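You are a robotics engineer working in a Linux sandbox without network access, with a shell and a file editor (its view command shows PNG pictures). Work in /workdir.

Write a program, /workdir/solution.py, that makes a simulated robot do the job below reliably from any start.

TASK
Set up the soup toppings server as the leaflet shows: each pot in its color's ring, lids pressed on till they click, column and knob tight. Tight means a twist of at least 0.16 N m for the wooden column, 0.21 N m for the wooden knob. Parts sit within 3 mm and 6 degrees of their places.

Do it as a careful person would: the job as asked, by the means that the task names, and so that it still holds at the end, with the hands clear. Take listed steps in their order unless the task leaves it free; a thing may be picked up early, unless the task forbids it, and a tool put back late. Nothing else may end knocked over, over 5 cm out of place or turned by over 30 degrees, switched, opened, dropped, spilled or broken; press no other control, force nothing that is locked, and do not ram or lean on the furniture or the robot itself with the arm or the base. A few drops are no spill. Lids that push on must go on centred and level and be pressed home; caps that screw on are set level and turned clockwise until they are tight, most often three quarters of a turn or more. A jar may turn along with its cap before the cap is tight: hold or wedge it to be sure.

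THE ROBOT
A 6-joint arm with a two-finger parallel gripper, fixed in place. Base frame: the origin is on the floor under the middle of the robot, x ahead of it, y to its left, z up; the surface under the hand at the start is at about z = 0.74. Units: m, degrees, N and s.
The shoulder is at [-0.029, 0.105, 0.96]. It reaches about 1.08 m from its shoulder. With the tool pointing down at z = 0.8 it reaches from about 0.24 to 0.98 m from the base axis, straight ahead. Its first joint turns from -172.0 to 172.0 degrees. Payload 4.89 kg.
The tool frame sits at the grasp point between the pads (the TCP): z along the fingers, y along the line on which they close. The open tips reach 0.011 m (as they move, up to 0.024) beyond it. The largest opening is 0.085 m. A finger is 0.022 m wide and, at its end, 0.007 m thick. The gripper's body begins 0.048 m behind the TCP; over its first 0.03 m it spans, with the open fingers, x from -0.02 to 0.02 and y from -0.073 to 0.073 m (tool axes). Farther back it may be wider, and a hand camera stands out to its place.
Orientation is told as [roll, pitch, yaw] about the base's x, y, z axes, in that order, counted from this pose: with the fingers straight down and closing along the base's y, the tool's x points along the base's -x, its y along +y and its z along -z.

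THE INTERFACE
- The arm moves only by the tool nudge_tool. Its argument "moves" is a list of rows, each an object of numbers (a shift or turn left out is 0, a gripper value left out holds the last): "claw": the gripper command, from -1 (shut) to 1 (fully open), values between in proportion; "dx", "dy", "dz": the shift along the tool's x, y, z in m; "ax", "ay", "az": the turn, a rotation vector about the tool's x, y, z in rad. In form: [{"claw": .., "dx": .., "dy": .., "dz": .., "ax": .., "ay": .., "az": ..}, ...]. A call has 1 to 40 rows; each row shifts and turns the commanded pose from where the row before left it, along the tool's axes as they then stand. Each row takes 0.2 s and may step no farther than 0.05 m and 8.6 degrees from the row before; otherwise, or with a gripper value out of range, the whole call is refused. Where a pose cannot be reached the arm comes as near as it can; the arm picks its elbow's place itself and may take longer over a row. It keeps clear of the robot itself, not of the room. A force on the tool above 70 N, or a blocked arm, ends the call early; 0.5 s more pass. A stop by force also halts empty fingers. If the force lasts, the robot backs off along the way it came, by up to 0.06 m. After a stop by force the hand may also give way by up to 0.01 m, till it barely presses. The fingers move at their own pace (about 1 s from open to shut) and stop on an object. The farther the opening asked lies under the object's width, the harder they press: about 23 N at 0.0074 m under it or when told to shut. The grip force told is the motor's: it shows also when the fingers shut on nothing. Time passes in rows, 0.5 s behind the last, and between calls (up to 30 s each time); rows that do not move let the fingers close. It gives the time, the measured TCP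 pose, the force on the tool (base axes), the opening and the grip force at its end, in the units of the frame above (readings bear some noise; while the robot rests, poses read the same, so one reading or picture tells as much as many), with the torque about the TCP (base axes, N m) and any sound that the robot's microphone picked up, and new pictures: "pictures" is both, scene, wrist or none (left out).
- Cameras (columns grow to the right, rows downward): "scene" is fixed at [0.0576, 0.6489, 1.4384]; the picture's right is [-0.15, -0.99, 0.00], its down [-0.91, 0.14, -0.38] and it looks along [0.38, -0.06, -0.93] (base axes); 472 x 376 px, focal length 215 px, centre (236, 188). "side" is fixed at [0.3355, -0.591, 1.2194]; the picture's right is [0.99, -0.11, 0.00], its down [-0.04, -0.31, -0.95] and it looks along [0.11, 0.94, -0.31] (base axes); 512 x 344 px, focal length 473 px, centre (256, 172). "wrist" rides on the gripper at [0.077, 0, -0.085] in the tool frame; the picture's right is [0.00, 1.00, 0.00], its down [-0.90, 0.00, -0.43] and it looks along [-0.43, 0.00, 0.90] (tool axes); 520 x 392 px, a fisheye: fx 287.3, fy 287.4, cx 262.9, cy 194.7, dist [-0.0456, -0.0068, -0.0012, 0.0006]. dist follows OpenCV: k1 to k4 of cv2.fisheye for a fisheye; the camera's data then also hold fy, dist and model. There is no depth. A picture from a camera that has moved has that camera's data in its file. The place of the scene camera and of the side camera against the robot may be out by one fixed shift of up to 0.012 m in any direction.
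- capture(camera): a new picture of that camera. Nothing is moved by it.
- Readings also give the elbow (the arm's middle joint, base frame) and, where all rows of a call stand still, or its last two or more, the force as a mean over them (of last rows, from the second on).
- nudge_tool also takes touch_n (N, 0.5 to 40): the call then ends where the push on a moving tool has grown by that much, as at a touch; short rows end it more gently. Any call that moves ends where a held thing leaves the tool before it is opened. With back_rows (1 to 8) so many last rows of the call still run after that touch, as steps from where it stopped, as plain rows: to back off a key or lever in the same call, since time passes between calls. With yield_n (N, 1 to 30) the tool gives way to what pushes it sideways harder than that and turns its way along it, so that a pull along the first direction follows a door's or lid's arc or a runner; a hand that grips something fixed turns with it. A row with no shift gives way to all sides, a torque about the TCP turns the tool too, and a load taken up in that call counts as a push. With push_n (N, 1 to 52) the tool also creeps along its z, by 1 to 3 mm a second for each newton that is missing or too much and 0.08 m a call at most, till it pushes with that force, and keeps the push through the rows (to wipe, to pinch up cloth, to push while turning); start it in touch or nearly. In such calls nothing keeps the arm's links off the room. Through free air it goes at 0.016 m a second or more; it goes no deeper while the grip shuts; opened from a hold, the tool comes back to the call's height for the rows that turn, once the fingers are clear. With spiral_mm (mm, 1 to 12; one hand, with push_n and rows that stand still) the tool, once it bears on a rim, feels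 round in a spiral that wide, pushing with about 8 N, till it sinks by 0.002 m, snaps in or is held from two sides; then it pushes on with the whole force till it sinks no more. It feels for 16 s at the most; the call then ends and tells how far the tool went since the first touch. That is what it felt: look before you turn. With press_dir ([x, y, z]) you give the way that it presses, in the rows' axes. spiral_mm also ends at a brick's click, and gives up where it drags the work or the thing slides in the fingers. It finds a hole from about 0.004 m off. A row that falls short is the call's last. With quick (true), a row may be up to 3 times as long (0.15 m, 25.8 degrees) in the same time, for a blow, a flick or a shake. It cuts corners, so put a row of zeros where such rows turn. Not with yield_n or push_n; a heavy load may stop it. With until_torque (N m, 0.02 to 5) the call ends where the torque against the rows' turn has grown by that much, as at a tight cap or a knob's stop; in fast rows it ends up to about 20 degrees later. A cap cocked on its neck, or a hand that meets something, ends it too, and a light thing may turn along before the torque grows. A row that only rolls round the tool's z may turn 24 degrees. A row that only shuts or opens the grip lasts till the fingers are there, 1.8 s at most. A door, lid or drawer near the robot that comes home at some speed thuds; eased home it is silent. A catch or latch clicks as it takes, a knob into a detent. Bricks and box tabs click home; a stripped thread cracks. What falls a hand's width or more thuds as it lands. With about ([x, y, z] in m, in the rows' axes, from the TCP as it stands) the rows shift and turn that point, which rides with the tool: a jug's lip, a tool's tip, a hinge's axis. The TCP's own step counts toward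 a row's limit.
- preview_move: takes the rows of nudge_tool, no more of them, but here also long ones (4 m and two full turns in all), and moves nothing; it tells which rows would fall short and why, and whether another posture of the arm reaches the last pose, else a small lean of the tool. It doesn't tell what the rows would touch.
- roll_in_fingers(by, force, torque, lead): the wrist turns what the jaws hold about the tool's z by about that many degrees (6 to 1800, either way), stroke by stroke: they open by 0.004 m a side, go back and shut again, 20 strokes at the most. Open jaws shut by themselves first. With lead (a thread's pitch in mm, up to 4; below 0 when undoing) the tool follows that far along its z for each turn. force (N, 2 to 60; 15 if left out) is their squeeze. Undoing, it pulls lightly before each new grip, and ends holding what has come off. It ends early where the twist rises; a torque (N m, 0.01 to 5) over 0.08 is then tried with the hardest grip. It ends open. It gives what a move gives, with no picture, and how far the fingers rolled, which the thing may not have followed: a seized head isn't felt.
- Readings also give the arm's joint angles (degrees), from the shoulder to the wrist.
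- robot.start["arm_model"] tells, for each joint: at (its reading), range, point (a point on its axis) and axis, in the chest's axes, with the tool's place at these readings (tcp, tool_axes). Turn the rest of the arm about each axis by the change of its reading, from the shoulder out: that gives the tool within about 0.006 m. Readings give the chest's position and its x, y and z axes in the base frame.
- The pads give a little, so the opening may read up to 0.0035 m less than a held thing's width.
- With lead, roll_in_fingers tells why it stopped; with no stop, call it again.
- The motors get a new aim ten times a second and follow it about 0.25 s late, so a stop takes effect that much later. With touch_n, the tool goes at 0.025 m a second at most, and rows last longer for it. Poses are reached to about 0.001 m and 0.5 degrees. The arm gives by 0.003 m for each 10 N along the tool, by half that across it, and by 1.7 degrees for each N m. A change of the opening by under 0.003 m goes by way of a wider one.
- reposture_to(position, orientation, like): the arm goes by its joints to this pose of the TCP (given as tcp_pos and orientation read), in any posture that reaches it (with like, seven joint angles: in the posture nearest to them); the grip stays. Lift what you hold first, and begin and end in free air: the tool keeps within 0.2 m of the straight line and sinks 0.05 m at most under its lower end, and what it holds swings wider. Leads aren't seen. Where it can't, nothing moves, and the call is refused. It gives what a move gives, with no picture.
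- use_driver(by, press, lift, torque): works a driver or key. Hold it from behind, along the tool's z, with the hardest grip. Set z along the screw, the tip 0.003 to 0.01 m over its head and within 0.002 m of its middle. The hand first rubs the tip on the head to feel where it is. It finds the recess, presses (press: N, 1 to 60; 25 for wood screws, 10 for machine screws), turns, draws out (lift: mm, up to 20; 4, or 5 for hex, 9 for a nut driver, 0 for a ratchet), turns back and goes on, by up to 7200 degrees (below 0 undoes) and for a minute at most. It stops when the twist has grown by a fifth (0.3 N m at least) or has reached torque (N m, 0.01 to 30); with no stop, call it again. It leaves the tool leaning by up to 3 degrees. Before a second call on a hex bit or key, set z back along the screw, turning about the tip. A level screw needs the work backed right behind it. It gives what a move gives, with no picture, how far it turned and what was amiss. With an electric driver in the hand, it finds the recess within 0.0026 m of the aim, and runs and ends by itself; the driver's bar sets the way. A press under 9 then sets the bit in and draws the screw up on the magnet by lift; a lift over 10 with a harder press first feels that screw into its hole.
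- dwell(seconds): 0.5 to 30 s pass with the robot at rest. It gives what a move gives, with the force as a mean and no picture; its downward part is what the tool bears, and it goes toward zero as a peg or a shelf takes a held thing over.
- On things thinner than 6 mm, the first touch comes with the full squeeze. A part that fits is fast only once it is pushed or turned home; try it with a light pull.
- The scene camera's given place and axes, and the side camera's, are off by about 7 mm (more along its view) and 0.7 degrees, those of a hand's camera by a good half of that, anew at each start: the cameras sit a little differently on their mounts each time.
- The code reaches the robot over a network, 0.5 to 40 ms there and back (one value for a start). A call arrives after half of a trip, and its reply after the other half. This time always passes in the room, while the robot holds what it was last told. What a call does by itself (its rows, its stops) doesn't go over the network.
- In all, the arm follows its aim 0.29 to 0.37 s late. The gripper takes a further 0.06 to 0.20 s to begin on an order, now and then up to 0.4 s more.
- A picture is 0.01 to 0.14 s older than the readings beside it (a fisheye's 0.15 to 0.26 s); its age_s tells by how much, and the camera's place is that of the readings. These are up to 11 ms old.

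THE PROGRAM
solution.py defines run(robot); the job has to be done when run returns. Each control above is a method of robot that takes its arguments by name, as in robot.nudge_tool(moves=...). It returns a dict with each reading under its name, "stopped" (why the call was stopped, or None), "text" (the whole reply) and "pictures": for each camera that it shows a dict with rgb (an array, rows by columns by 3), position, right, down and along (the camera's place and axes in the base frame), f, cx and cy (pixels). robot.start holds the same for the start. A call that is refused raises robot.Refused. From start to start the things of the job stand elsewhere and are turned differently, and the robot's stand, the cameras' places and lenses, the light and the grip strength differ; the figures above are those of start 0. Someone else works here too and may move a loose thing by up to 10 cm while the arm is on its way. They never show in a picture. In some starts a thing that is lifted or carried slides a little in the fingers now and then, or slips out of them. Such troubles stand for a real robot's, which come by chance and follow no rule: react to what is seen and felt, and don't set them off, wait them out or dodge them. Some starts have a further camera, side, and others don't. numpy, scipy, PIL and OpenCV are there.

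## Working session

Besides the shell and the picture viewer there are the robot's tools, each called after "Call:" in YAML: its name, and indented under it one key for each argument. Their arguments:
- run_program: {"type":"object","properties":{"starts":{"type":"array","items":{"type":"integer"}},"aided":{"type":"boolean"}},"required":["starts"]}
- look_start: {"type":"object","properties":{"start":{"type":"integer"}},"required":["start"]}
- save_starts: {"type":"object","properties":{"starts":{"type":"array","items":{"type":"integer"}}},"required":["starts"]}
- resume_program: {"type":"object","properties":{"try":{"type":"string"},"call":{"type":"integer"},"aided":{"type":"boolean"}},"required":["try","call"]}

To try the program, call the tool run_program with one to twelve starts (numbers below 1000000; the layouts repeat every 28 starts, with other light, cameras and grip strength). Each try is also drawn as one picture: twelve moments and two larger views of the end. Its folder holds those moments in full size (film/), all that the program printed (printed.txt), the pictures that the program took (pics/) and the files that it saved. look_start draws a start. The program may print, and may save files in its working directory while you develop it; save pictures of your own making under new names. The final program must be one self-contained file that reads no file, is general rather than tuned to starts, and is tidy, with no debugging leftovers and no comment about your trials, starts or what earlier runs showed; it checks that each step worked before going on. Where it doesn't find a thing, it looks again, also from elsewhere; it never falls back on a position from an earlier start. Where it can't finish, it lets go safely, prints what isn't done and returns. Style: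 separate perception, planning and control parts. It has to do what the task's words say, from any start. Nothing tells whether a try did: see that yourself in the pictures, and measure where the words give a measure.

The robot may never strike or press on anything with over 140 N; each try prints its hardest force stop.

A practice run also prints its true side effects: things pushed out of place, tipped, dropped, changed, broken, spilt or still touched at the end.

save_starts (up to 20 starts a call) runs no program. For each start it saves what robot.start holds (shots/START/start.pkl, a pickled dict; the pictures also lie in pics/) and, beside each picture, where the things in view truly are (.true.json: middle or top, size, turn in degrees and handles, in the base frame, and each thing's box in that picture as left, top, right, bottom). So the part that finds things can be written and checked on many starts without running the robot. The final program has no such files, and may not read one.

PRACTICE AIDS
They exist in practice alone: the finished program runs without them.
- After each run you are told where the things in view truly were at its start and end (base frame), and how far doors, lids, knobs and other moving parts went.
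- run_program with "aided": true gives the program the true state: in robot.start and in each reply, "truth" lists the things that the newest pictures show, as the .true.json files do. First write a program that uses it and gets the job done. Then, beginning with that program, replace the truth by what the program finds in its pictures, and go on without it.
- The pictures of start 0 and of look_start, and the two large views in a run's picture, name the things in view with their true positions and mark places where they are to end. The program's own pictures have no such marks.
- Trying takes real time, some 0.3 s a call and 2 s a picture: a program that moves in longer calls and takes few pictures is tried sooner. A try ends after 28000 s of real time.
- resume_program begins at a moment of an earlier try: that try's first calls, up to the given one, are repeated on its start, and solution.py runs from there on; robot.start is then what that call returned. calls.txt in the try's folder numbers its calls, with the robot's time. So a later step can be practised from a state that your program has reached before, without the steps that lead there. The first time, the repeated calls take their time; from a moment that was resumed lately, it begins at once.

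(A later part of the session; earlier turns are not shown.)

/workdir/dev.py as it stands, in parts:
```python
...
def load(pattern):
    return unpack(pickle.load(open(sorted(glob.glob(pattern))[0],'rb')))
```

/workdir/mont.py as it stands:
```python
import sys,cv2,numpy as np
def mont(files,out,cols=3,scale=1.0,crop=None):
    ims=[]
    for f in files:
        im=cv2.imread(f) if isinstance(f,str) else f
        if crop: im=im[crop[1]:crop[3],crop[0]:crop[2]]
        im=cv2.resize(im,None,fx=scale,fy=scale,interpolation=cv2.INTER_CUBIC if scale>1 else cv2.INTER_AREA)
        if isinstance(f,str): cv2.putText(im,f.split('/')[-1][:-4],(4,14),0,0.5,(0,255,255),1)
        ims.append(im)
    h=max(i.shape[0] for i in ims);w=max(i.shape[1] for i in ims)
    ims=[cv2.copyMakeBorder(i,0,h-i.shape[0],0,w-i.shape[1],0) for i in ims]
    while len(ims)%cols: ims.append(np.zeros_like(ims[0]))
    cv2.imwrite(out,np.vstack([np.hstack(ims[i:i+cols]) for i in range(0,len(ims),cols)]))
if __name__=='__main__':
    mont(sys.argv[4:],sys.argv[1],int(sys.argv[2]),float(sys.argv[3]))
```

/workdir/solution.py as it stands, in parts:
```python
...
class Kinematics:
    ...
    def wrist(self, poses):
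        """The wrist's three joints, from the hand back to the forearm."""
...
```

Call:
run_program:
  starts: [73,74,75,76,77,78,79,80]

```text
start 73: the program ran to its end; ended at 1118 s after 678 calls; force stops 0; side effects: none; picture: runs/039_start73/film.png
truly, at the start (base frame, m): marble server middle [0.377, 0.543, 0.765], turned -45.0 degrees; cheese pot middle [0.084, 0.788, 0.772], turned 144.0 degrees; chives pot middle [-0.072, 0.718, 0.764], turned -103.0 degrees; bacon pot middle [0.063, 0.589, 0.764], turned -154.0 degrees; croutons pot middle [0.258, 0.656, 0.77], turned 109.0 degrees; carrot pot middle [0.107, 0.882, 0.772], turned -95.0 degrees; onion pot middle [0.055, 0.699, 0.772], turned 62.0 degrees; topping spoon middle [0.184, 0.898, 0.806], turned -45.0 degrees; topping spoon middle [0.244, 0.838, 0.806], turned -45.0 degrees; topping spoon middle [0.304, 0.778, 0.806], turned -45.0 degrees; cracker dish middle [0.711, 0.485, 0.751], turned 110.0 degrees; pot lid middle [0.518, 0.318, 0.754], turned 112.0 degrees; pot lid middle [0.292, 0.345, 0.746], turned -122.0 degrees; pot lid middle [0.617, 0.181, 0.752], turned -120.0 degrees; pot lid middle [0.333, 0.16, 0.746], turned -177.0 degrees; pot lid middle [0.417, 0.235, 0.746], turned 162.0 degrees
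truly, at the end (base frame, m): marble server middle [0.377, 0.543, 0.765], turned -45.0 degrees; cheese pot middle [0.429, 0.491, 0.786], turned -45.0 degrees; chives pot middle [0.448, 0.563, 0.786], turned -45.0 degrees; bacon pot middle [0.395, 0.613, 0.786], turned -44.0 degrees; croutons pot middle [0.325, 0.595, 0.786], turned -45.0 degrees; carrot pot middle [0.307, 0.522, 0.786], turned -43.0 degrees; onion pot middle [0.359, 0.471, 0.786], turned -47.0 degrees; topping spoon middle [0.404, 0.449, 0.82], turned -45.0 degrees; topping spoon middle [0.282, 0.568, 0.82], turned -43.0 degrees; topping spoon middle [0.447, 0.613, 0.82], turned -45.0 degrees; cracker dish middle [0.376, 0.543, 0.878], turned 113.0 degrees; pot lid middle [0.325, 0.595, 0.808], turned 148.0 degrees; pot lid middle [0.429, 0.491, 0.808], turned -116.0 degrees; pot lid middle [0.395, 0.613, 0.808], turned -73.0 degrees; pot lid middle [0.359, 0.471, 0.808], turned -142.0 degrees; pot lid middle [0.448, 0.563, 0.808], turned 167.0 degrees
Done: finding the parts.
Done: the pots in their rings.
Done: the lids on the pots.
The column took a twist of 0.28 N m.
Done: the column.
Done: the dish.
The knob took a twist of 0.36 N m.
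Done: the knob.
Done: the spoons in their sockets.

start 74: the program ran to its end; ended at 1174 s after 683 calls; force stops 0; side effects: none; picture: runs/039_start74/film.png
truly, at the start (base frame, m): marble server middle [0.41, 0.547, 0.765], turned -43.0 degrees; cheese pot middle [0.243, 0.624, 0.772], turned -137.0 degrees; chives pot middle [0.365, 0.839, 0.764], turned 142.0 degrees; bacon pot middle [0.063, 0.569, 0.764], turned -35.0 degrees; croutons pot middle [0.41, 0.95, 0.764], turned 157.0 degrees; carrot pot middle [0.153, 0.656, 0.772], turned -54.0 degrees; onion pot middle [0.168, 0.43, 0.764], turned -71.0 degrees; topping spoon middle [0.219, 0.863, 0.806], turned -45.0 degrees; topping spoon middle [0.279, 0.803, 0.806], turned -45.0 degrees; topping spoon middle [0.339, 0.743, 0.806], turned -45.0 degrees; cracker dish middle [0.657, 0.434, 0.759], turned 55.0 degrees; pot lid middle [0.34, 0.333, 0.746], turned -21.0 degrees; pot lid middle [0.709, 0.117, 0.746], turned -155.0 degrees; pot lid middle [0.581, 0.15, 0.751], turned 37.0 degrees; pot lid middle [0.784, 0.181, 0.746], turned -76.0 degrees; pot lid middle [0.609, 0.335, 0.754], turned -42.0 degrees
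truly, at the end (base frame, m): marble server middle [0.409, 0.547, 0.765], turned -43.0 degrees; cheese pot middle [0.463, 0.498, 0.786], turned -44.0 degrees; chives pot middle [0.479, 0.57, 0.786], turned -44.0 degrees; bacon pot middle [0.425, 0.619, 0.786], turned -40.0 degrees; croutons pot middle [0.356, 0.598, 0.786], turned -43.0 degrees; carrot pot middle [0.339, 0.527, 0.786], turned -46.0 degrees; onion pot middle [0.392, 0.476, 0.786], turned -46.0 degrees; topping spoon middle [0.314, 0.57, 0.82], turned -42.0 degrees; topping spoon middle [0.438, 0.454, 0.82], turned -42.0 degrees; topping spoon middle [0.476, 0.619, 0.82], turned -43.0 degrees; cracker dish middle [0.408, 0.547, 0.878], turned 68.0 degrees; pot lid middle [0.479, 0.57, 0.808], turned -14.0 degrees; pot lid middle [0.339, 0.527, 0.808], turned -98.0 degrees; pot lid middle [0.356, 0.598, 0.808], turned 47.0 degrees; pot lid middle [0.425, 0.619, 0.808], turned -28.0 degrees; pot lid middle [0.463, 0.498, 0.808], turned -26.0 degrees
Done: finding the parts.
Done: the pots in their rings.
Done: the lids on the pots.
The column took a twist of 0.29 N m.
Done: the column.
Done: the dish.
The knob took a twist of 0.33 N m.
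Done: the knob.
Done: the spoons in their sockets.

start 75: the program ran to its end; ended at 1153 s after 710 calls; force stops 0; side effects: none; picture: runs/039_start75/film.png
truly, at the start (base frame, m): marble server middle [0.61, 0.13, 0.765], turned -90.0 degrees; cheese pot middle [0.827, 0.434, 0.764], turned -6.0 degrees; chives pot middle [0.783, 0.587, 0.764], turned -82.0 degrees; bacon pot middle [0.409, 0.16, 0.764], turned -48.0 degrees; croutons pot middle [0.604, 0.298, 0.772], turned -122.0 degrees; carrot pot middle [0.513, 0.569, 0.768], turned -60.0 degrees; onion pot middle [0.485, 0.419, 0.772], turned -44.0 degrees; topping spoon middle [0.715, 0.505, 0.806], turned -90.0 degrees; topping spoon middle [0.715, 0.42, 0.806], turned -90.0 degrees; topping spoon middle [0.715, 0.335, 0.806], turned -90.0 degrees; cracker dish middle [0.745, -0.066, 0.759], turned -8.0 degrees; pot lid middle [0.478, -0.366, 0.746], turned 111.0 degrees; pot lid middle [0.625, -0.243, 0.754], turned 178.0 degrees; pot lid middle [0.424, 0.019, 0.746], turned -96.0 degrees; pot lid middle [0.593, -0.077, 0.754], turned -90.0 degrees; pot lid middle [0.457, -0.183, 0.75], turned 18.0 degrees
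truly, at the end (base frame, m): marble server middle [0.61, 0.13, 0.765], turned -90.0 degrees; cheese pot middle [0.609, 0.058, 0.786], turned -90.0 degrees; chives pot middle [0.672, 0.092, 0.786], turned -91.0 degrees; bacon pot middle [0.673, 0.167, 0.786], turned -93.0 degrees; croutons pot middle [0.609, 0.202, 0.786], turned -91.0 degrees; carrot pot middle [0.546, 0.166, 0.786], turned -90.0 degrees; onion pot middle [0.546, 0.093, 0.786], turned -92.0 degrees; topping spoon middle [0.561, 0.214, 0.82], turned -90.0 degrees; topping spoon middle [0.708, 0.13, 0.82], turned -90.0 degrees; topping spoon middle [0.56, 0.045, 0.82], turned -90.0 degrees; cracker dish middle [0.609, 0.129, 0.878], turned -3.0 degrees; pot lid middle [0.673, 0.167, 0.808], turned 171.0 degrees; pot lid middle [0.609, 0.058, 0.808], turned -168.0 degrees; pot lid middle [0.672, 0.092, 0.808], turned -75.0 degrees; pot lid middle [0.609, 0.202, 0.808], turned -59.0 degrees; pot lid middle [0.546, 0.093, 0.808], turned 57.0 degrees
Done: finding the parts.
The yellow pot slipped out of the fingers; looking for it.
Done: the pots in their rings.
Done: the lids on the pots.
The column took a twist of 0.27 N m.
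Done: the column.
Done: the dish.
The knob took a twist of 0.35 N m.
Done: the knob.
Done: the spoons in their sockets.

start 76: the program ran to its end; ended at 1272 s after 690 calls; force stops 0; side effects: none; picture: runs/039_start76/film.png
truly, at the start (base frame, m): marble server middle [0.455, 0.363, 0.765], turned 53.0 degrees; cheese pot middle [0.229, 0.422, 0.764], turned -79.0 degrees; chives pot middle [0.135, 0.62, 0.772], turned 19.0 degrees; bacon pot middle [0.342, 0.528, 0.772], turned 124.0 degrees; croutons pot middle [0.373, 0.878, 0.764], turned 149.0 degrees; carrot pot middle [0.265, 0.653, 0.772], turned 19.0 degrees; onion pot middle [0.202, 0.566, 0.772], turned 104.0 degrees; topping spoon middle [0.325, 0.757, 0.806], turned -45.0 degrees; topping spoon middle [0.385, 0.696, 0.806], turned -45.0 degrees; topping spoon middle [0.445, 0.636, 0.806], turned -45.0 degrees; cracker dish middle [0.753, 0.364, 0.759], turned 47.0 degrees; pot lid middle [0.652, 0.251, 0.754], turned 42.0 degrees; pot lid middle [0.67, 0.121, 0.754], turned -104.0 degrees; pot lid middle [0.731, 0.028, 0.751], turned 14.0 degrees; pot lid middle [0.726, 0.203, 0.754], turned -125.0 degrees; pot lid middle [0.534, 0.001, 0.746], turned -125.0 degrees
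truly, at the end (base frame, m): marble server middle [0.455, 0.362, 0.765], turned 53.0 degrees; cheese pot middle [0.499, 0.421, 0.786], turned 51.0 degrees; chives pot middle [0.426, 0.43, 0.786], turned 53.0 degrees; bacon pot middle [0.383, 0.371, 0.786], turned 54.0 degrees; croutons pot middle [0.411, 0.303, 0.786], turned 53.0 degrees; carrot pot middle [0.484, 0.295, 0.786], turned 52.0 degrees; onion pot middle [0.527, 0.352, 0.786], turned 52.0 degrees; topping spoon middle [0.546, 0.4, 0.82], turned 53.0 degrees; topping spoon middle [0.377, 0.422, 0.82], turned 53.0 degrees; topping spoon middle [0.442, 0.265, 0.82], turned 54.0 degrees; cracker dish middle [0.455, 0.362, 0.878], turned 45.0 degrees; pot lid middle [0.527, 0.352, 0.808], turned 54.0 degrees; pot lid middle [0.499, 0.421, 0.808], turned -81.0 degrees; pot lid middle [0.383, 0.371, 0.808], turned 36.0 degrees; pot lid middle [0.411, 0.303, 0.808], turned -102.0 degrees; pot lid middle [0.426, 0.43, 0.808], turned -63.0 degrees
Done: finding the parts.
Done: the pots in their rings.
Done: the lids on the pots.
The column took a twist of 0.28 N m.
Done: the column.
Done: the dish.
The knob is not where it was; looking for it.
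The knob took a twist of 0.34 N m.
Done: the knob.
Done: the spoons in their sockets.

start 77: the program ran to its end; ended at 1133 s after 655 calls; force stops 0; side effects: none; picture: runs/039_start77/film.png
truly, at the start (base frame, m): marble server middle [0.582, 0.516, 0.765], turned -43.0 degrees; cheese pot middle [0.568, 0.824, 0.764], turned 73.0 degrees; chives pot middle [0.31, 0.846, 0.764], turned 35.0 degrees; bacon pot middle [0.372, 0.683, 0.772], turned -118.0 degrees; croutons pot middle [0.4, 0.445, 0.764], turned -107.0 degrees; carrot pot middle [0.52, 0.924, 0.764], turned 44.0 degrees; onion pot middle [0.307, 0.421, 0.764], turned -129.0 degrees; topping spoon middle [0.396, 0.827, 0.806], turned -45.0 degrees; topping spoon middle [0.456, 0.767, 0.806], turned -45.0 degrees; topping spoon middle [0.516, 0.707, 0.806], turned -45.0 degrees; cracker dish middle [0.767, 0.384, 0.759], turned -21.0 degrees; pot lid middle [0.464, 0.384, 0.746], turned -47.0 degrees; pot lid middle [0.709, 0.223, 0.754], turned 30.0 degrees; pot lid middle [0.774, 0.131, 0.754], turned -158.0 degrees; pot lid middle [0.611, 0.275, 0.751], turned 87.0 degrees; pot lid middle [0.951, 0.189, 0.746], turned -152.0 degrees
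truly, at the end (base frame, m): marble server middle [0.582, 0.516, 0.765], turned -43.0 degrees; cheese pot middle [0.635, 0.466, 0.786], turned -43.0 degrees; chives pot middle [0.651, 0.537, 0.786], turned -42.0 degrees; bacon pot middle [0.599, 0.587, 0.786], turned -41.0 degrees; croutons pot middle [0.529, 0.567, 0.786], turned -47.0 degrees; carrot pot middle [0.512, 0.496, 0.786], turned -46.0 degrees; onion pot middle [0.565, 0.445, 0.786], turned -44.0 degrees; topping spoon middle [0.487, 0.538, 0.82], turned -42.0 degrees; topping spoon middle [0.61, 0.422, 0.82], turned -42.0 degrees; topping spoon middle [0.65, 0.587, 0.82], turned -44.0 degrees; cracker dish middle [0.583, 0.515, 0.878], turned -12.0 degrees; pot lid middle [0.599, 0.587, 0.808], turned -39.0 degrees; pot lid middle [0.651, 0.537, 0.808], turned 47.0 degrees; pot lid middle [0.512, 0.496, 0.808], turned -101.0 degrees; pot lid middle [0.565, 0.445, 0.808], turned 84.0 degrees; pot lid middle [0.635, 0.466, 0.808], turned -115.0 degrees
Done: finding the parts.
Done: the pots in their rings.
Done: the lids on the pots.
The column took a twist of 0.26 N m.
Done: the column.
Done: the dish.
The knob took a twist of 0.36 N m.
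Done: the knob.
Done: the spoons in their sockets.

start 78: the program ran to its end; ended at 1150 s after 677 calls; force stops 0; side effects: none; picture: runs/039_start78/film.png
truly, at the start (base frame, m): marble server middle [0.367, 0.508, 0.765], turned -42.0 degrees; cheese pot middle [0.041, 0.602, 0.764], turned -162.0 degrees; chives pot middle [0.117, 0.951, 0.764], turned -119.0 degrees; bacon pot middle [0.043, 0.836, 0.764], turned -62.0 degrees; croutons pot middle [0.133, 0.484, 0.764], turned -154.0 degrees; carrot pot middle [0.334, 0.906, 0.764], turned 97.0 degrees; onion pot middle [0.216, 0.738, 0.772], turned -1.0 degrees; topping spoon middle [0.219, 0.863, 0.806], turned -45.0 degrees; topping spoon middle [0.279, 0.803, 0.806], turned -45.0 degrees; topping spoon middle [0.339, 0.742, 0.806], turned -45.0 degrees; cracker dish middle [0.621, 0.417, 0.759], turned 49.0 degrees; pot lid middle [0.747, 0.184, 0.75], turned -155.0 degrees; pot lid middle [0.363, 0.265, 0.746], turned -113.0 degrees; pot lid middle [0.829, 0.332, 0.75], turned -150.0 degrees; pot lid middle [0.642, 0.147, 0.754], turned 102.0 degrees; pot lid middle [0.422, 0.151, 0.746], turned -166.0 degrees
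truly, at the end (base frame, m): marble server middle [0.367, 0.508, 0.765], turned -42.0 degrees; cheese pot middle [0.423, 0.46, 0.786], turned -43.0 degrees; chives pot middle [0.436, 0.531, 0.786], turned -41.0 degrees; bacon pot middle [0.382, 0.58, 0.786], turned -41.0 degrees; croutons pot middle [0.313, 0.557, 0.786], turned -40.0 degrees; carrot pot middle [0.298, 0.486, 0.786], turned -39.0 degrees; onion pot middle [0.351, 0.437, 0.786], turned -43.0 degrees; topping spoon middle [0.271, 0.529, 0.82], turned -41.0 degrees; topping spoon middle [0.398, 0.415, 0.82], turned -43.0 degrees; topping spoon middle [0.433, 0.581, 0.82], turned -42.0 degrees; cracker dish middle [0.368, 0.508, 0.878], turned 67.0 degrees; pot lid middle [0.436, 0.531, 0.808], turned -147.0 degrees; pot lid middle [0.313, 0.557, 0.808], turned -64.0 degrees; pot lid middle [0.298, 0.486, 0.808], turned -112.0 degrees; pot lid middle [0.382, 0.58, 0.808], turned 152.0 degrees; pot lid middle [0.351, 0.437, 0.808], turned -127.0 degrees
Done: finding the parts.
Done: the pots in their rings.
Done: the lids on the pots.
The column took a twist of 0.32 N m.
Done: the column.
Done: the dish.
The knob took a twist of 0.36 N m.
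Done: the knob.
The spoon slipped out of the fingers; looking for it.
Done: the spoons in their sockets.

start 79: the program ran to its end; ended at 1169 s after 675 calls; force stops 0; side effects: none; picture: runs/039_start79/film.png
truly, at the start (base frame, m): marble server middle [0.331, 0.454, 0.765], turned 37.0 degrees; cheese pot middle [0.173, 0.696, 0.772], turned -45.0 degrees; chives pot middle [0.079, 0.874, 0.764], turned -70.0 degrees; bacon pot middle [0.073, 0.55, 0.764], turned 21.0 degrees; croutons pot middle [0.168, 0.592, 0.772], turned 0.0 degrees; carrot pot middle [0.178, 0.927, 0.764], turned -90.0 degrees; onion pot middle [-0.008, 0.718, 0.769], turned -96.0 degrees; topping spoon middle [0.184, 0.827, 0.806], turned -45.0 degrees; topping spoon middle [0.244, 0.767, 0.806], turned -45.0 degrees; topping spoon middle [0.304, 0.707, 0.806], turned -45.0 degrees; cracker dish middle [0.591, 0.41, 0.759], turned 32.0 degrees; pot lid middle [0.381, 0.205, 0.746], turned 168.0 degrees; pot lid middle [0.793, 0.467, 0.746], turned 177.0 degrees; pot lid middle [0.564, 0.256, 0.754], turned -134.0 degrees; pot lid middle [0.478, 0.335, 0.754], turned 161.0 degrees; pot lid middle [0.665, 0.188, 0.754], turned 128.0 degrees
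truly, at the end (base frame, m): marble server middle [0.331, 0.454, 0.765], turned 37.0 degrees; cheese pot middle [0.389, 0.499, 0.786], turned 34.0 degrees; chives pot middle [0.323, 0.526, 0.786], turned 36.0 degrees; bacon pot middle [0.263, 0.483, 0.786], turned 36.0 degrees; croutons pot middle [0.274, 0.41, 0.786], turned 35.0 degrees; carrot pot middle [0.34, 0.382, 0.786], turned 38.0 degrees; onion pot middle [0.398, 0.426, 0.786], turned 34.0 degrees; topping spoon middle [0.429, 0.466, 0.82], turned 36.0 degrees; topping spoon middle [0.293, 0.363, 0.82], turned 37.0 degrees; topping spoon middle [0.272, 0.532, 0.82], turned 37.0 degrees; cracker dish middle [0.331, 0.453, 0.878], turned 57.0 degrees; pot lid middle [0.34, 0.382, 0.808], turned -163.0 degrees; pot lid middle [0.389, 0.499, 0.808], turned -168.0 degrees; pot lid middle [0.323, 0.526, 0.808], turned -99.0 degrees; pot lid middle [0.263, 0.483, 0.808], turned 148.0 degrees; pot lid middle [0.398, 0.426, 0.808], turned 164.0 degrees
Done: finding the parts.
Done: the pots in their rings.
The lid is not where it was; looking for it.
Done: the lids on the pots.
The column took a twist of 0.28 N m.
Done: the column.
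Done: the dish.
The knob took a twist of 0.34 N m.
Done: the knob.
Done: the spoons in their sockets.

start 80: the program ran to its end; ended at 1332 s after 747 calls; force stops 0; side effects: none; picture: runs/039_start80/film.png
truly, at the start (base frame, m): marble server middle [0.516, 0.417, 0.765], turned -45.0 degrees; cheese pot middle [0.296, 0.605, 0.772], turned 77.0 degrees; chives pot middle [0.446, 0.718, 0.768], turned 1.0 degrees; bacon pot middle [0.138, 0.529, 0.764], turned -22.0 degrees; croutons pot middle [0.242, 0.708, 0.772], turned 156.0 degrees; carrot pot middle [0.124, 0.738, 0.764], turned 67.0 degrees; onion pot middle [0.288, 0.499, 0.772], turned 25.0 degrees; topping spoon middle [0.325, 0.757, 0.806], turned -45.0 degrees; topping spoon middle [0.385, 0.697, 0.806], turned -45.0 degrees; topping spoon middle [0.445, 0.636, 0.806], turned -45.0 degrees; cracker dish middle [0.688, -0.026, 0.751], turned -47.0 degrees; pot lid middle [0.296, 0.352, 0.746], turned 146.0 degrees; pot lid middle [0.639, 0.068, 0.75], turned -105.0 degrees; pot lid middle [0.443, 0.217, 0.746], turned -136.0 degrees; pot lid middle [0.714, 0.132, 0.754], turned 68.0 degrees; pot lid middle [0.841, 0.36, 0.746], turned -32.0 degrees
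truly, at the end (base frame, m): marble server middle [0.516, 0.417, 0.765], turned -45.0 degrees; cheese pot middle [0.567, 0.365, 0.786], turned -44.0 degrees; chives pot middle [0.586, 0.436, 0.786], turned -45.0 degrees; bacon pot middle [0.535, 0.487, 0.786], turned -47.0 degrees; croutons pot middle [0.464, 0.469, 0.786], turned -45.0 degrees; carrot pot middle [0.446, 0.399, 0.786], turned -45.0 degrees; onion pot middle [0.497, 0.347, 0.786], turned -47.0 degrees; topping spoon middle [0.421, 0.443, 0.82], turned -46.0 degrees; topping spoon middle [0.541, 0.322, 0.82], turned -45.0 degrees; topping spoon middle [0.586, 0.486, 0.82], turned -45.0 degrees; cracker dish middle [0.516, 0.418, 0.878], turned -9.0 degrees; pot lid middle [0.464, 0.469, 0.808], turned 141.0 degrees; pot lid middle [0.586, 0.436, 0.808], turned -70.0 degrees; pot lid middle [0.497, 0.347, 0.808], turned -120.0 degrees; pot lid middle [0.535, 0.487, 0.808], turned 103.0 degrees; pot lid middle [0.446, 0.399, 0.808], turned -18.0 degrees
Done: finding the parts.
The orange pot is not where it was; looking for it.
The blue pot slipped out of the fingers; looking for it.
The blue pot slipped out of the fingers; looking for it.
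Done: the pots in their rings.
Done: the lids on the pots.
The column took a twist of 0.26 N m.
Done: the column.
Done: the dish.
The knob took a twist of 0.35 N m.
Done: the knob.
The spoon slipped out of the fingers; looking for it.
Done: the spoons in their sockets.
```

```bash
cd /workdir; cp solution.py plain_039.py; cat ends.py; python3 - <<'E'
import cv2,glob,os
from mont import mont
ims=[]
for s in range(73,81):
    fs=sorted(glob.glob(f'runs/039_start{s}/pics/*wrist.png'),key=lambda f:int(os.path.basename(f).split('_')[0]))
    im=cv2.imread(fs[-1]); cv2.putText(im,str(s),(5,20),0,0.7,(0,255,255),2); ims.append(cv2.resize(im,None,fx=.75,fy=.75))
mont(ims,'v/v1.png',4)
E
```

```text
import cv2,sys,glob,numpy as np
fs=sorted(glob.glob(f'runs/{sys.argv[1]}_*/film.png'))
im=cv2.imread(fs[0]); print(im.shape)
```

View /workdir/v/v1.png

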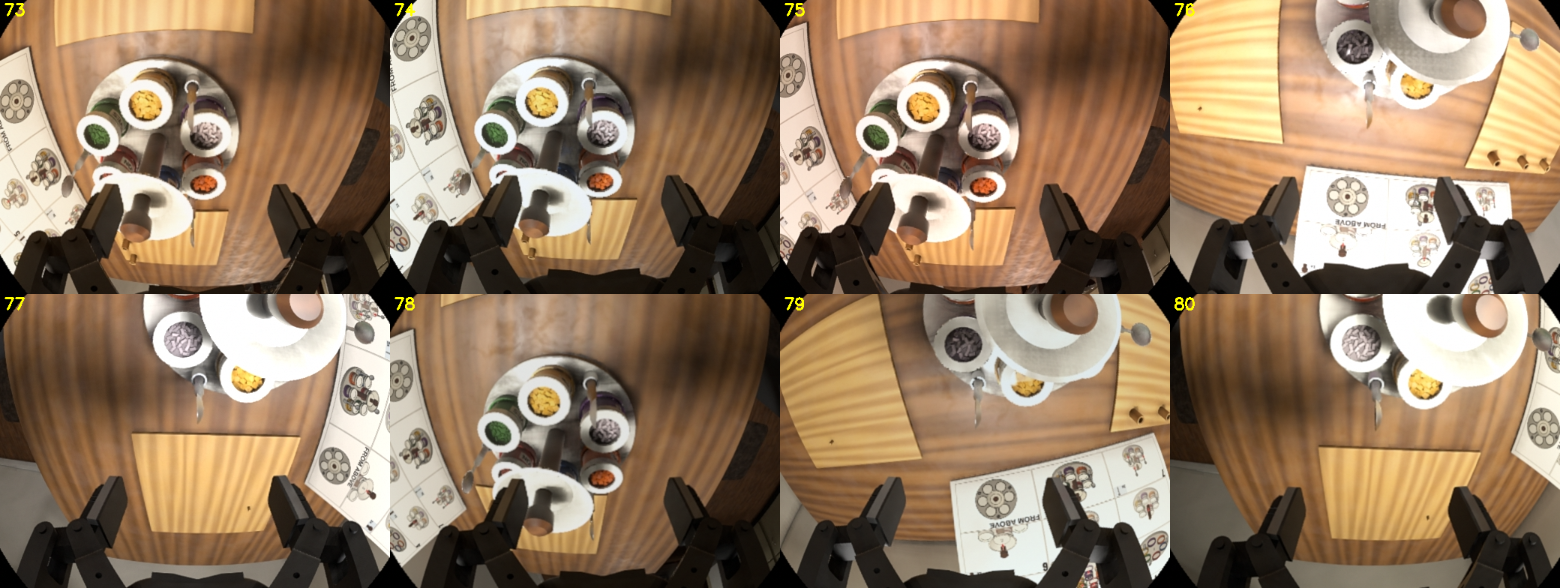

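View /workdir/runs/039_start80/film.png

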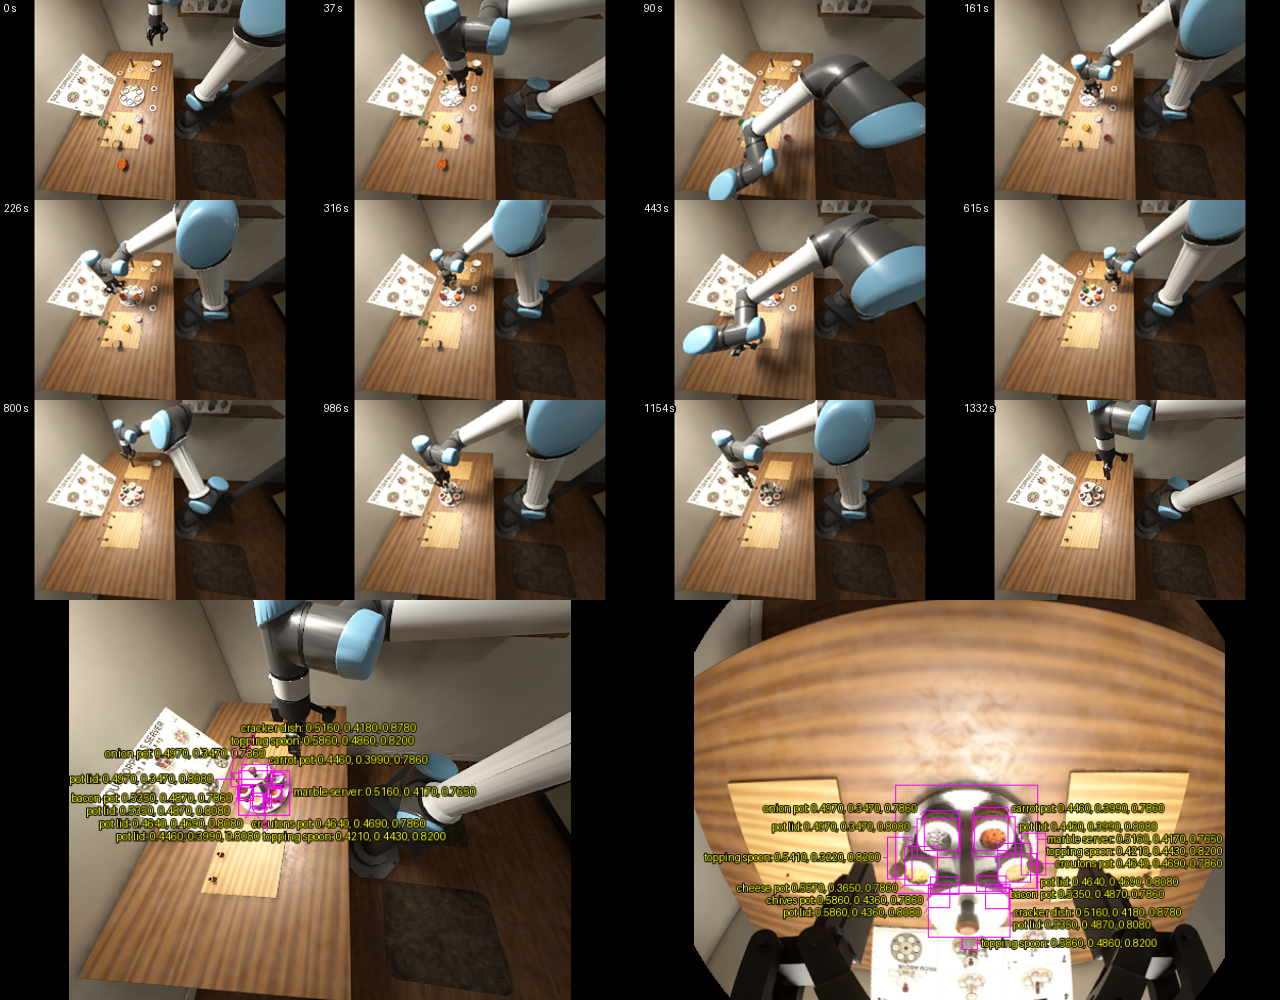

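Call:
run_program:
  starts: [81,82,83,84,85,86,87,88]

```text
start 81: the program ran to its end; ended at 1201 s after 668 calls; force stops 0; side effects: none; picture: runs/040_start81/film.png
truly, at the start (base frame, m): marble server middle [0.46, 0.427, 0.765], turned -48.0 degrees; cheese pot middle [0.173, 0.685, 0.772], turned -4.0 degrees; chives pot middle [0.296, 0.309, 0.764], turned -32.0 degrees; bacon pot middle [0.093, 0.57, 0.77], turned 86.0 degrees; croutons pot middle [0.254, 0.486, 0.772], turned 82.0 degrees; carrot pot middle [0.139, 0.455, 0.764], turned -73.0 degrees; onion pot middle [0.148, 0.803, 0.764], turned -40.0 degrees; topping spoon middle [0.254, 0.757, 0.806], turned -45.0 degrees; topping spoon middle [0.315, 0.697, 0.806], turned -45.0 degrees; topping spoon middle [0.375, 0.636, 0.806], turned -45.0 degrees; cracker dish middle [0.391, 0.211, 0.751], turned 132.0 degrees; pot lid middle [0.525, 0.204, 0.754], turned -45.0 degrees; pot lid middle [0.698, 0.122, 0.754], turned 154.0 degrees; pot lid middle [0.578, 0.019, 0.746], turned -74.0 degrees; pot lid middle [0.641, 0.223, 0.754], turned 124.0 degrees; pot lid middle [0.433, 0.038, 0.746], turned -145.0 degrees
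truly, at the end (base frame, m): marble server middle [0.46, 0.427, 0.765], turned -48.0 degrees; cheese pot middle [0.51, 0.372, 0.786], turned -48.0 degrees; chives pot middle [0.533, 0.442, 0.786], turned -48.0 degrees; bacon pot middle [0.483, 0.495, 0.786], turned -47.0 degrees; croutons pot middle [0.411, 0.48, 0.786], turned -46.0 degrees; carrot pot middle [0.389, 0.41, 0.786], turned -49.0 degrees; onion pot middle [0.439, 0.356, 0.786], turned -49.0 degrees; topping spoon middle [0.367, 0.456, 0.82], turned -46.0 degrees; topping spoon middle [0.481, 0.33, 0.82], turned -46.0 degrees; topping spoon middle [0.532, 0.493, 0.82], turned -47.0 degrees; cracker dish middle [0.46, 0.427, 0.878], turned 138.0 degrees; pot lid middle [0.439, 0.356, 0.808], turned -23.0 degrees; pot lid middle [0.533, 0.442, 0.808], turned -174.0 degrees; pot lid middle [0.411, 0.48, 0.808], turned -11.0 degrees; pot lid middle [0.51, 0.372, 0.808], turned 77.0 degrees; pot lid middle [0.483, 0.495, 0.808], turned -83.0 degrees
Done: finding the parts.
Done: the pots in their rings.
Done: the lids on the pots.
The column took a twist of 0.29 N m.
Done: the column.
Done: the dish.
The knob took a twist of 0.35 N m.
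Done: the knob.
Done: the spoons in their sockets.

start 82: the program ran to its end; ended at 1295 s after 728 calls; force stops 0; side effects: none; picture: runs/040_start82/film.png
truly, at the start (base frame, m): marble server middle [0.544, 0.543, 0.765], turned 132.0 degrees; cheese pot middle [0.322, 0.564, 0.772], turned -88.0 degrees; chives pot middle [0.393, 0.913, 0.764], turned -165.0 degrees; bacon pot middle [0.381, 0.348, 0.764], turned 13.0 degrees; croutons pot middle [0.375, 0.636, 0.772], turned -45.0 degrees; carrot pot middle [0.16, 0.787, 0.764], turned 74.0 degrees; onion pot middle [0.225, 0.491, 0.764], turned 94.0 degrees; topping spoon middle [0.325, 0.827, 0.806], turned -45.0 degrees; topping spoon middle [0.385, 0.767, 0.806], turned -45.0 degrees; topping spoon middle [0.445, 0.707, 0.806], turned -45.0 degrees; cracker dish middle [0.839, 0.4, 0.755], turned -133.0 degrees; pot lid middle [0.6, 0.311, 0.754], turned -14.0 degrees; pot lid middle [0.449, 0.267, 0.746], turned 88.0 degrees; pot lid middle [0.54, 0.186, 0.746], turned 68.0 degrees; pot lid middle [0.916, 0.245, 0.75], turned 171.0 degrees; pot lid middle [0.713, 0.267, 0.754], turned -45.0 degrees
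truly, at the end (base frame, m): marble server middle [0.544, 0.543, 0.765], turned 132.0 degrees; cheese pot middle [0.496, 0.596, 0.786], turned 132.0 degrees; chives pot middle [0.472, 0.529, 0.786], turned 129.0 degrees; bacon pot middle [0.521, 0.474, 0.786], turned 130.0 degrees; croutons pot middle [0.592, 0.489, 0.786], turned 132.0 degrees; carrot pot middle [0.616, 0.558, 0.786], turned 134.0 degrees; onion pot middle [0.567, 0.612, 0.786], turned 131.0 degrees; topping spoon middle [0.637, 0.512, 0.82], turned 133.0 degrees; topping spoon middle [0.524, 0.639, 0.82], turned 133.0 degrees; topping spoon middle [0.471, 0.477, 0.82], turned 132.0 degrees; cracker dish middle [0.544, 0.542, 0.878], turned -111.0 degrees; pot lid middle [0.592, 0.489, 0.808], turned -2.0 degrees; pot lid middle [0.496, 0.596, 0.808], turned 110.0 degrees; pot lid middle [0.521, 0.474, 0.808], turned 99.0 degrees; pot lid middle [0.567, 0.612, 0.808], turned -156.0 degrees; pot lid middle [0.616, 0.558, 0.808], turned -24.0 degrees
Done: finding the parts.
The blue pot is not where it was; looking for it.
Done: the pots in their rings.
Done: the lids on the pots.
The column took a twist of 0.37 N m.
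Done: the column.
Done: the dish.
The knob took a twist of 0.34 N m.
Done: the knob.
Done: the spoons in their sockets.

start 83: the program ran to its end; ended at 1151 s after 659 calls; force stops 0; side effects: none; picture: runs/040_start83/film.png
truly, at the start (base frame, m): marble server middle [0.491, 0.444, 0.765], turned -50.0 degrees; cheese pot middle [0.3, 0.631, 0.772], turned -150.0 degrees; chives pot middle [0.072, 0.554, 0.764], turned -123.0 degrees; bacon pot middle [0.195, 0.709, 0.772], turned -41.0 degrees; croutons pot middle [0.221, 0.418, 0.764], turned 0.0 degrees; carrot pot middle [0.119, 0.617, 0.77], turned 16.0 degrees; onion pot middle [0.412, 0.831, 0.764], turned -152.0 degrees; topping spoon middle [0.29, 0.792, 0.806], turned -45.0 degrees; topping spoon middle [0.35, 0.732, 0.806], turned -45.0 degrees; topping spoon middle [0.41, 0.672, 0.806], turned -45.0 degrees; cracker dish middle [0.731, 0.383, 0.759], turned 31.0 degrees; pot lid middle [0.509, 0.129, 0.746], turned 104.0 degrees; pot lid middle [0.91, 0.431, 0.746], turned -159.0 degrees; pot lid middle [0.642, 0.175, 0.754], turned 100.0 degrees; pot lid middle [0.408, 0.205, 0.746], turned -47.0 degrees; pot lid middle [0.595, 0.278, 0.754], turned -81.0 degrees
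truly, at the end (base frame, m): marble server middle [0.49, 0.443, 0.765], turned -50.0 degrees; cheese pot middle [0.537, 0.387, 0.786], turned -51.0 degrees; chives pot middle [0.563, 0.455, 0.786], turned -49.0 degrees; bacon pot middle [0.515, 0.512, 0.786], turned -50.0 degrees; croutons pot middle [0.444, 0.498, 0.786], turned -52.0 degrees; carrot pot middle [0.419, 0.429, 0.786], turned -51.0 degrees; onion pot middle [0.466, 0.374, 0.786], turned -52.0 degrees; topping spoon middle [0.398, 0.477, 0.82], turned -50.0 degrees; topping spoon middle [0.508, 0.346, 0.82], turned -50.0 degrees; topping spoon middle [0.566, 0.505, 0.82], turned -50.0 degrees; cracker dish middle [0.49, 0.443, 0.878], turned 42.0 degrees; pot lid middle [0.515, 0.512, 0.808], turned 144.0 degrees; pot lid middle [0.466, 0.374, 0.808], turned -99.0 degrees; pot lid middle [0.419, 0.429, 0.808], turned 149.0 degrees; pot lid middle [0.444, 0.498, 0.808], turned -17.0 degrees; pot lid middle [0.563, 0.455, 0.808], turned -70.0 degrees
Done: finding the parts.
Done: the pots in their rings.
Done: the lids on the pots.
The column took a twist of 0.33 N m.
Done: the column.
Done: the dish.
The knob took a twist of 0.35 N m.
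Done: the knob.
Done: the spoons in their sockets.

start 84: the program ran to its end; ended at 1117 s after 667 calls; force stops 0; side effects: none; picture: runs/040_start84/film.png
truly, at the start (base frame, m): marble server middle [0.419, 0.556, 0.765], turned 41.0 degrees; cheese pot middle [0.173, 0.669, 0.772], turned 142.0 degrees; chives pot middle [0.106, 0.827, 0.77], turned 116.0 degrees; bacon pot middle [0.273, 0.447, 0.764], turned 160.0 degrees; croutons pot middle [0.012, 0.594, 0.764], turned 95.0 degrees; carrot pot middle [0.237, 0.988, 0.764], turned 36.0 degrees; onion pot middle [0.079, 0.538, 0.764], turned -89.0 degrees; topping spoon middle [0.219, 0.863, 0.806], turned -45.0 degrees; topping spoon middle [0.279, 0.803, 0.806], turned -45.0 degrees; topping spoon middle [0.339, 0.742, 0.806], turned -45.0 degrees; cracker dish middle [0.652, 0.441, 0.759], turned 150.0 degrees; pot lid middle [0.378, 0.265, 0.746], turned 154.0 degrees; pot lid middle [0.352, 0.376, 0.746], turned -63.0 degrees; pot lid middle [0.561, 0.218, 0.754], turned -119.0 degrees; pot lid middle [0.522, 0.356, 0.754], turned 50.0 degrees; pot lid middle [0.793, 0.363, 0.751], turned 43.0 degrees
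truly, at the end (base frame, m): marble server middle [0.419, 0.556, 0.765], turned 41.0 degrees; cheese pot middle [0.475, 0.604, 0.786], turned 40.0 degrees; chives pot middle [0.405, 0.628, 0.786], turned 40.0 degrees; bacon pot middle [0.35, 0.581, 0.786], turned 41.0 degrees; croutons pot middle [0.364, 0.508, 0.786], turned 43.0 degrees; carrot pot middle [0.432, 0.484, 0.786], turned 42.0 degrees; onion pot middle [0.488, 0.533, 0.786], turned 41.0 degrees; topping spoon middle [0.516, 0.574, 0.82], turned 43.0 degrees; topping spoon middle [0.387, 0.463, 0.82], turned 42.0 degrees; topping spoon middle [0.355, 0.63, 0.82], turned 41.0 degrees; cracker dish middle [0.419, 0.556, 0.878], turned 165.0 degrees; pot lid middle [0.35, 0.581, 0.808], turned 72.0 degrees; pot lid middle [0.475, 0.604, 0.808], turned -50.0 degrees; pot lid middle [0.432, 0.484, 0.808], turned -95.0 degrees; pot lid middle [0.488, 0.533, 0.808], turned 60.0 degrees; pot lid middle [0.364, 0.508, 0.808], turned 112.0 degrees
Done: finding the parts.
Done: the pots in their rings.
Done: the lids on the pots.
The column took a twist of 0.28 N m.
Done: the column.
Done: the dish.
The knob took a twist of 0.40 N m.
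Done: the knob.
Done: the spoons in their sockets.

start 85: the program ran to its end; ended at 1239 s after 693 calls; force stops 0; side effects: none; picture: runs/040_start85/film.png
truly, at the start (base frame, m): marble server middle [0.514, 0.511, 0.765], turned 132.0 degrees; cheese pot middle [0.228, 0.617, 0.772], turned -15.0 degrees; chives pot middle [0.313, 0.648, 0.772], turned -111.0 degrees; bacon pot middle [0.271, 0.493, 0.772], turned -96.0 degrees; croutons pot middle [0.197, 0.743, 0.772], turned -118.0 degrees; carrot pot middle [0.091, 0.497, 0.764], turned -139.0 degrees; onion pot middle [0.41, 0.874, 0.764], turned 163.0 degrees; topping spoon middle [0.29, 0.792, 0.806], turned -45.0 degrees; topping spoon middle [0.35, 0.732, 0.806], turned -45.0 degrees; topping spoon middle [0.41, 0.672, 0.806], turned -45.0 degrees; cracker dish middle [0.395, 0.257, 0.751], turned 29.0 degrees; pot lid middle [0.294, 0.32, 0.746], turned -156.0 degrees; pot lid middle [0.663, 0.263, 0.754], turned 160.0 degrees; pot lid middle [0.721, 0.131, 0.754], turned -60.0 degrees; pot lid middle [0.482, 0.162, 0.746], turned 6.0 degrees; pot lid middle [0.625, 0.01, 0.746], turned -21.0 degrees
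truly, at the end (base frame, m): marble server middle [0.514, 0.51, 0.765], turned 132.0 degrees; cheese pot middle [0.465, 0.564, 0.786], turned 131.0 degrees; chives pot middle [0.443, 0.496, 0.786], turned 132.0 degrees; bacon pot middle [0.492, 0.442, 0.786], turned 132.0 degrees; croutons pot middle [0.564, 0.456, 0.786], turned 130.0 degrees; carrot pot middle [0.586, 0.525, 0.786], turned 132.0 degrees; onion pot middle [0.537, 0.579, 0.786], turned 131.0 degrees; topping spoon middle [0.608, 0.48, 0.82], turned 134.0 degrees; topping spoon middle [0.493, 0.607, 0.82], turned 133.0 degrees; topping spoon middle [0.442, 0.444, 0.82], turned 132.0 degrees; cracker dish middle [0.514, 0.511, 0.878], turned 37.0 degrees; pot lid middle [0.492, 0.442, 0.808], turned -164.0 degrees; pot lid middle [0.564, 0.456, 0.808], turned -178.0 degrees; pot lid middle [0.586, 0.525, 0.808], turned -26.0 degrees; pot lid middle [0.465, 0.564, 0.808], turned 38.0 degrees; pot lid middle [0.443, 0.496, 0.808], turned 32.0 degrees
Done: finding the parts.
Done: the pots in their rings.
Done: the lids on the pots.
The column took a twist of 0.27 N m.
Done: the column.
Done: the dish.
The knob is not where it was; looking for it.
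The knob took a twist of 0.37 N m.
Done: the knob.
Done: the spoons in their sockets.

start 86: the program ran to its end; ended at 1237 s after 715 calls; force stops 0; side effects: none; picture: runs/040_start86/film.png
truly, at the start (base frame, m): marble server middle [0.509, 0.487, 0.765], turned -144.0 degrees; cheese pot middle [0.169, 0.859, 0.764], turned 53.0 degrees; chives pot middle [0.121, 0.465, 0.764], turned 111.0 degrees; bacon pot middle [0.26, 0.711, 0.772], turned -72.0 degrees; croutons pot middle [0.088, 0.734, 0.764], turned 75.0 degrees; carrot pot middle [0.27, 0.334, 0.764], turned -73.0 degrees; onion pot middle [0.297, 0.58, 0.772], turned 19.0 degrees; topping spoon middle [0.29, 0.792, 0.806], turned -45.0 degrees; topping spoon middle [0.35, 0.732, 0.806], turned -45.0 degrees; topping spoon middle [0.41, 0.672, 0.806], turned -45.0 degrees; cracker dish middle [0.355, 0.253, 0.751], turned 21.0 degrees; pot lid middle [0.662, 0.211, 0.754], turned 143.0 degrees; pot lid middle [0.894, 0.379, 0.746], turned 99.0 degrees; pot lid middle [0.842, 0.11, 0.746], turned 153.0 degrees; pot lid middle [0.606, 0.116, 0.751], turned -165.0 degrees; pot lid middle [0.638, -0.001, 0.746], turned 106.0 degrees
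truly, at the end (base frame, m): marble server middle [0.509, 0.487, 0.765], turned -145.0 degrees; cheese pot middle [0.448, 0.444, 0.786], turned -145.0 degrees; chives pot middle [0.515, 0.414, 0.786], turned -146.0 degrees; bacon pot middle [0.575, 0.457, 0.786], turned -142.0 degrees; croutons pot middle [0.568, 0.53, 0.786], turned -146.0 degrees; carrot pot middle [0.501, 0.56, 0.786], turned -143.0 degrees; onion pot middle [0.443, 0.518, 0.786], turned -143.0 degrees; topping spoon middle [0.549, 0.576, 0.82], turned -144.0 degrees; topping spoon middle [0.411, 0.477, 0.82], turned -143.0 degrees; topping spoon middle [0.565, 0.407, 0.82], turned -144.0 degrees; cracker dish middle [0.509, 0.486, 0.878], turned 43.0 degrees; pot lid middle [0.443, 0.518, 0.808], turned 169.0 degrees; pot lid middle [0.568, 0.53, 0.808], turned 115.0 degrees; pot lid middle [0.515, 0.414, 0.808], turned -173.0 degrees; pot lid middle [0.575, 0.457, 0.808], turned -128.0 degrees; pot lid middle [0.448, 0.444, 0.808], turned 162.0 degrees
Done: finding the parts.
Done: the pots in their rings.
Done: the lids on the pots.
The column took a twist of 0.29 N m.
Done: the column.
Done: the dish.
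The knob took a twist of 0.37 N m.
Done: the knob.
Done: the spoons in their sockets.

start 87: the program ran to its end; ended at 1053 s after 626 calls; force stops 0; side effects: none; picture: runs/040_start87/film.png
truly, at the start (base frame, m): marble server middle [0.396, 0.366, 0.765], turned -144.0 degrees; cheese pot middle [0.242, 0.61, 0.772], turned 116.0 degrees; chives pot middle [0.425, 0.915, 0.764], turned -5.0 degrees; bacon pot middle [0.194, 0.887, 0.764], turned -125.0 degrees; croutons pot middle [0.104, 0.772, 0.764], turned -126.0 degrees; carrot pot middle [0.454, 0.578, 0.764], turned -55.0 degrees; onion pot middle [0.229, 0.453, 0.764], turned -164.0 degrees; topping spoon middle [0.29, 0.792, 0.806], turned -45.0 degrees; topping spoon middle [0.35, 0.732, 0.806], turned -45.0 degrees; topping spoon middle [0.41, 0.672, 0.806], turned -45.0 degrees; cracker dish middle [0.588, 0.532, 0.751], turned -56.0 degrees; pot lid middle [0.561, 0.27, 0.754], turned -91.0 degrees; pot lid middle [0.468, 0.13, 0.746], turned -90.0 degrees; pot lid middle [0.785, 0.188, 0.754], turned -116.0 degrees; pot lid middle [0.755, 0.379, 0.753], turned -111.0 degrees; pot lid middle [0.703, 0.092, 0.754], turned 147.0 degrees
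truly, at the end (base frame, m): marble server middle [0.396, 0.366, 0.765], turned -145.0 degrees; cheese pot middle [0.336, 0.324, 0.786], turned -145.0 degrees; chives pot middle [0.402, 0.293, 0.786], turned -145.0 degrees; bacon pot middle [0.461, 0.336, 0.786], turned -145.0 degrees; croutons pot middle [0.455, 0.409, 0.786], turned -144.0 degrees; carrot pot middle [0.389, 0.44, 0.786], turned -146.0 degrees; onion pot middle [0.329, 0.395, 0.786], turned -145.0 degrees; topping spoon middle [0.436, 0.456, 0.82], turned -143.0 degrees; topping spoon middle [0.453, 0.286, 0.82], turned -144.0 degrees; topping spoon middle [0.298, 0.356, 0.82], turned -143.0 degrees; cracker dish middle [0.396, 0.366, 0.878], turned -71.0 degrees; pot lid middle [0.402, 0.293, 0.808], turned -75.0 degrees; pot lid middle [0.389, 0.44, 0.808], turned -43.0 degrees; pot lid middle [0.461, 0.336, 0.808], turned -91.0 degrees; pot lid middle [0.329, 0.395, 0.808], turned -99.0 degrees; pot lid middle [0.336, 0.324, 0.808], turned -178.0 degrees
Done: finding the parts.
Done: the pots in their rings.
Done: the lids on the pots.
The column took a twist of 0.31 N m.
Done: the column.
Done: the dish.
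The knob took a twist of 0.35 N m.
Done: the knob.
Done: the spoons in their sockets.

start 88: the program ran to its end; ended at 1186 s after 660 calls; force stops 0; side effects: none; picture: runs/040_start88/film.png
truly, at the start (base frame, m): marble server middle [0.46, 0.441, 0.765], turned 146.0 degrees; cheese pot middle [0.145, 0.369, 0.764], turned 2.0 degrees; chives pot middle [0.124, 0.578, 0.772], turned 47.0 degrees; bacon pot middle [-0.039, 0.546, 0.764], turned 58.0 degrees; croutons pot middle [0.416, 0.767, 0.764], turned 95.0 degrees; carrot pot middle [0.126, 0.811, 0.764], turned 24.0 degrees; onion pot middle [0.28, 0.241, 0.764], turned -96.0 degrees; topping spoon middle [0.255, 0.757, 0.806], turned -45.0 degrees; topping spoon middle [0.315, 0.696, 0.806], turned -45.0 degrees; topping spoon middle [0.375, 0.636, 0.806], turned -45.0 degrees; cracker dish middle [0.61, 0.186, 0.759], turned -88.0 degrees; pot lid middle [0.397, 0.222, 0.746], turned 123.0 degrees; pot lid middle [0.501, -0.01, 0.746], turned -93.0 degrees; pot lid middle [0.857, 0.147, 0.746], turned 149.0 degrees; pot lid middle [0.428, 0.129, 0.746], turned -150.0 degrees; pot lid middle [0.67, 0.009, 0.75], turned 57.0 degrees
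truly, at the end (base frame, m): marble server middle [0.46, 0.441, 0.765], turned 146.0 degrees; cheese pot middle [0.4, 0.482, 0.786], turned 143.0 degrees; chives pot middle [0.395, 0.41, 0.786], turned 145.0 degrees; bacon pot middle [0.456, 0.368, 0.786], turned 145.0 degrees; croutons pot middle [0.52, 0.399, 0.786], turned 146.0 degrees; carrot pot middle [0.526, 0.473, 0.786], turned 146.0 degrees; onion pot middle [0.465, 0.514, 0.786], turned 145.0 degrees; topping spoon middle [0.405, 0.36, 0.82], turned 145.0 degrees; topping spoon middle [0.558, 0.433, 0.82], turned 147.0 degrees; topping spoon middle [0.417, 0.529, 0.82], turned 145.0 degrees; cracker dish middle [0.46, 0.441, 0.878], turned -68.0 degrees; pot lid middle [0.4, 0.482, 0.808], turned 168.0 degrees; pot lid middle [0.456, 0.368, 0.808], turned -37.0 degrees; pot lid middle [0.52, 0.399, 0.808], turned 174.0 degrees; pot lid middle [0.395, 0.41, 0.808], turned -116.0 degrees; pot lid middle [0.526, 0.473, 0.808], turned 84.0 degrees
Done: finding the parts.
The red pot is not where it was; looking for it.
Done: the pots in their rings.
Done: the lids on the pots.
The column took a twist of 0.27 N m.
Done: the column.
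Done: the dish.
The knob took a twist of 0.39 N m.
Done: the knob.
Done: the spoons in their sockets.
```

```bash
cd /workdir; ls runs/040_start88/film; python3 - <<'E'
import cv2,glob,os,json,numpy as np
from mont import mont
srv={73:(.377,.543),74:(.409,.547),75:(.61,.13),76:(.455,.362),77:(.582,.516),78:(.367,.508),79:(.331,.454),80:(.516,.417),81:(.46,.427),82:(.544,.543),83:(.49,.443),84:(.419,.556),85:(.514,.51),86:(.509,.487),87:(.396,.366),88:(.46,.441)}
ims=[]
for s in range(73,89):
    fs=sorted(glob.glob(f'runs/0[34][90]_start{s}/pics/*wrist.png'),key=lambda f:int(os.path.basename(f).split('_')[0]))
    best=None
    for f in fs[-16:]:
        c=json.load(open(f[:-4]+'.json')); d=np.array([*srv[s],.80])-c['position']; r=np.linalg.norm(d)
        x,y,z=(d@np.array(c[k]) for k in('right','down','along'))
        sc=-np.hypot(x/r,y/r+.12)
        if best is None or sc>best[0]: best=(sc,f)
    im=cv2.imread(best[1])[0:360,70:450].copy(); cv2.putText(im,str(s),(5,20),0,0.7,(0,255,255),2); ims.append(im)
mont(ims,'v/v1.png',4)
E
```

```text
00_0s.png
01_37s.png
02_93s.png
03_139s.png
04_199s.png
05_278s.png
06_404s.png
07_565s.png
08_776s.png
09_909s.png
10_1065s.png
11_1186s.png
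```

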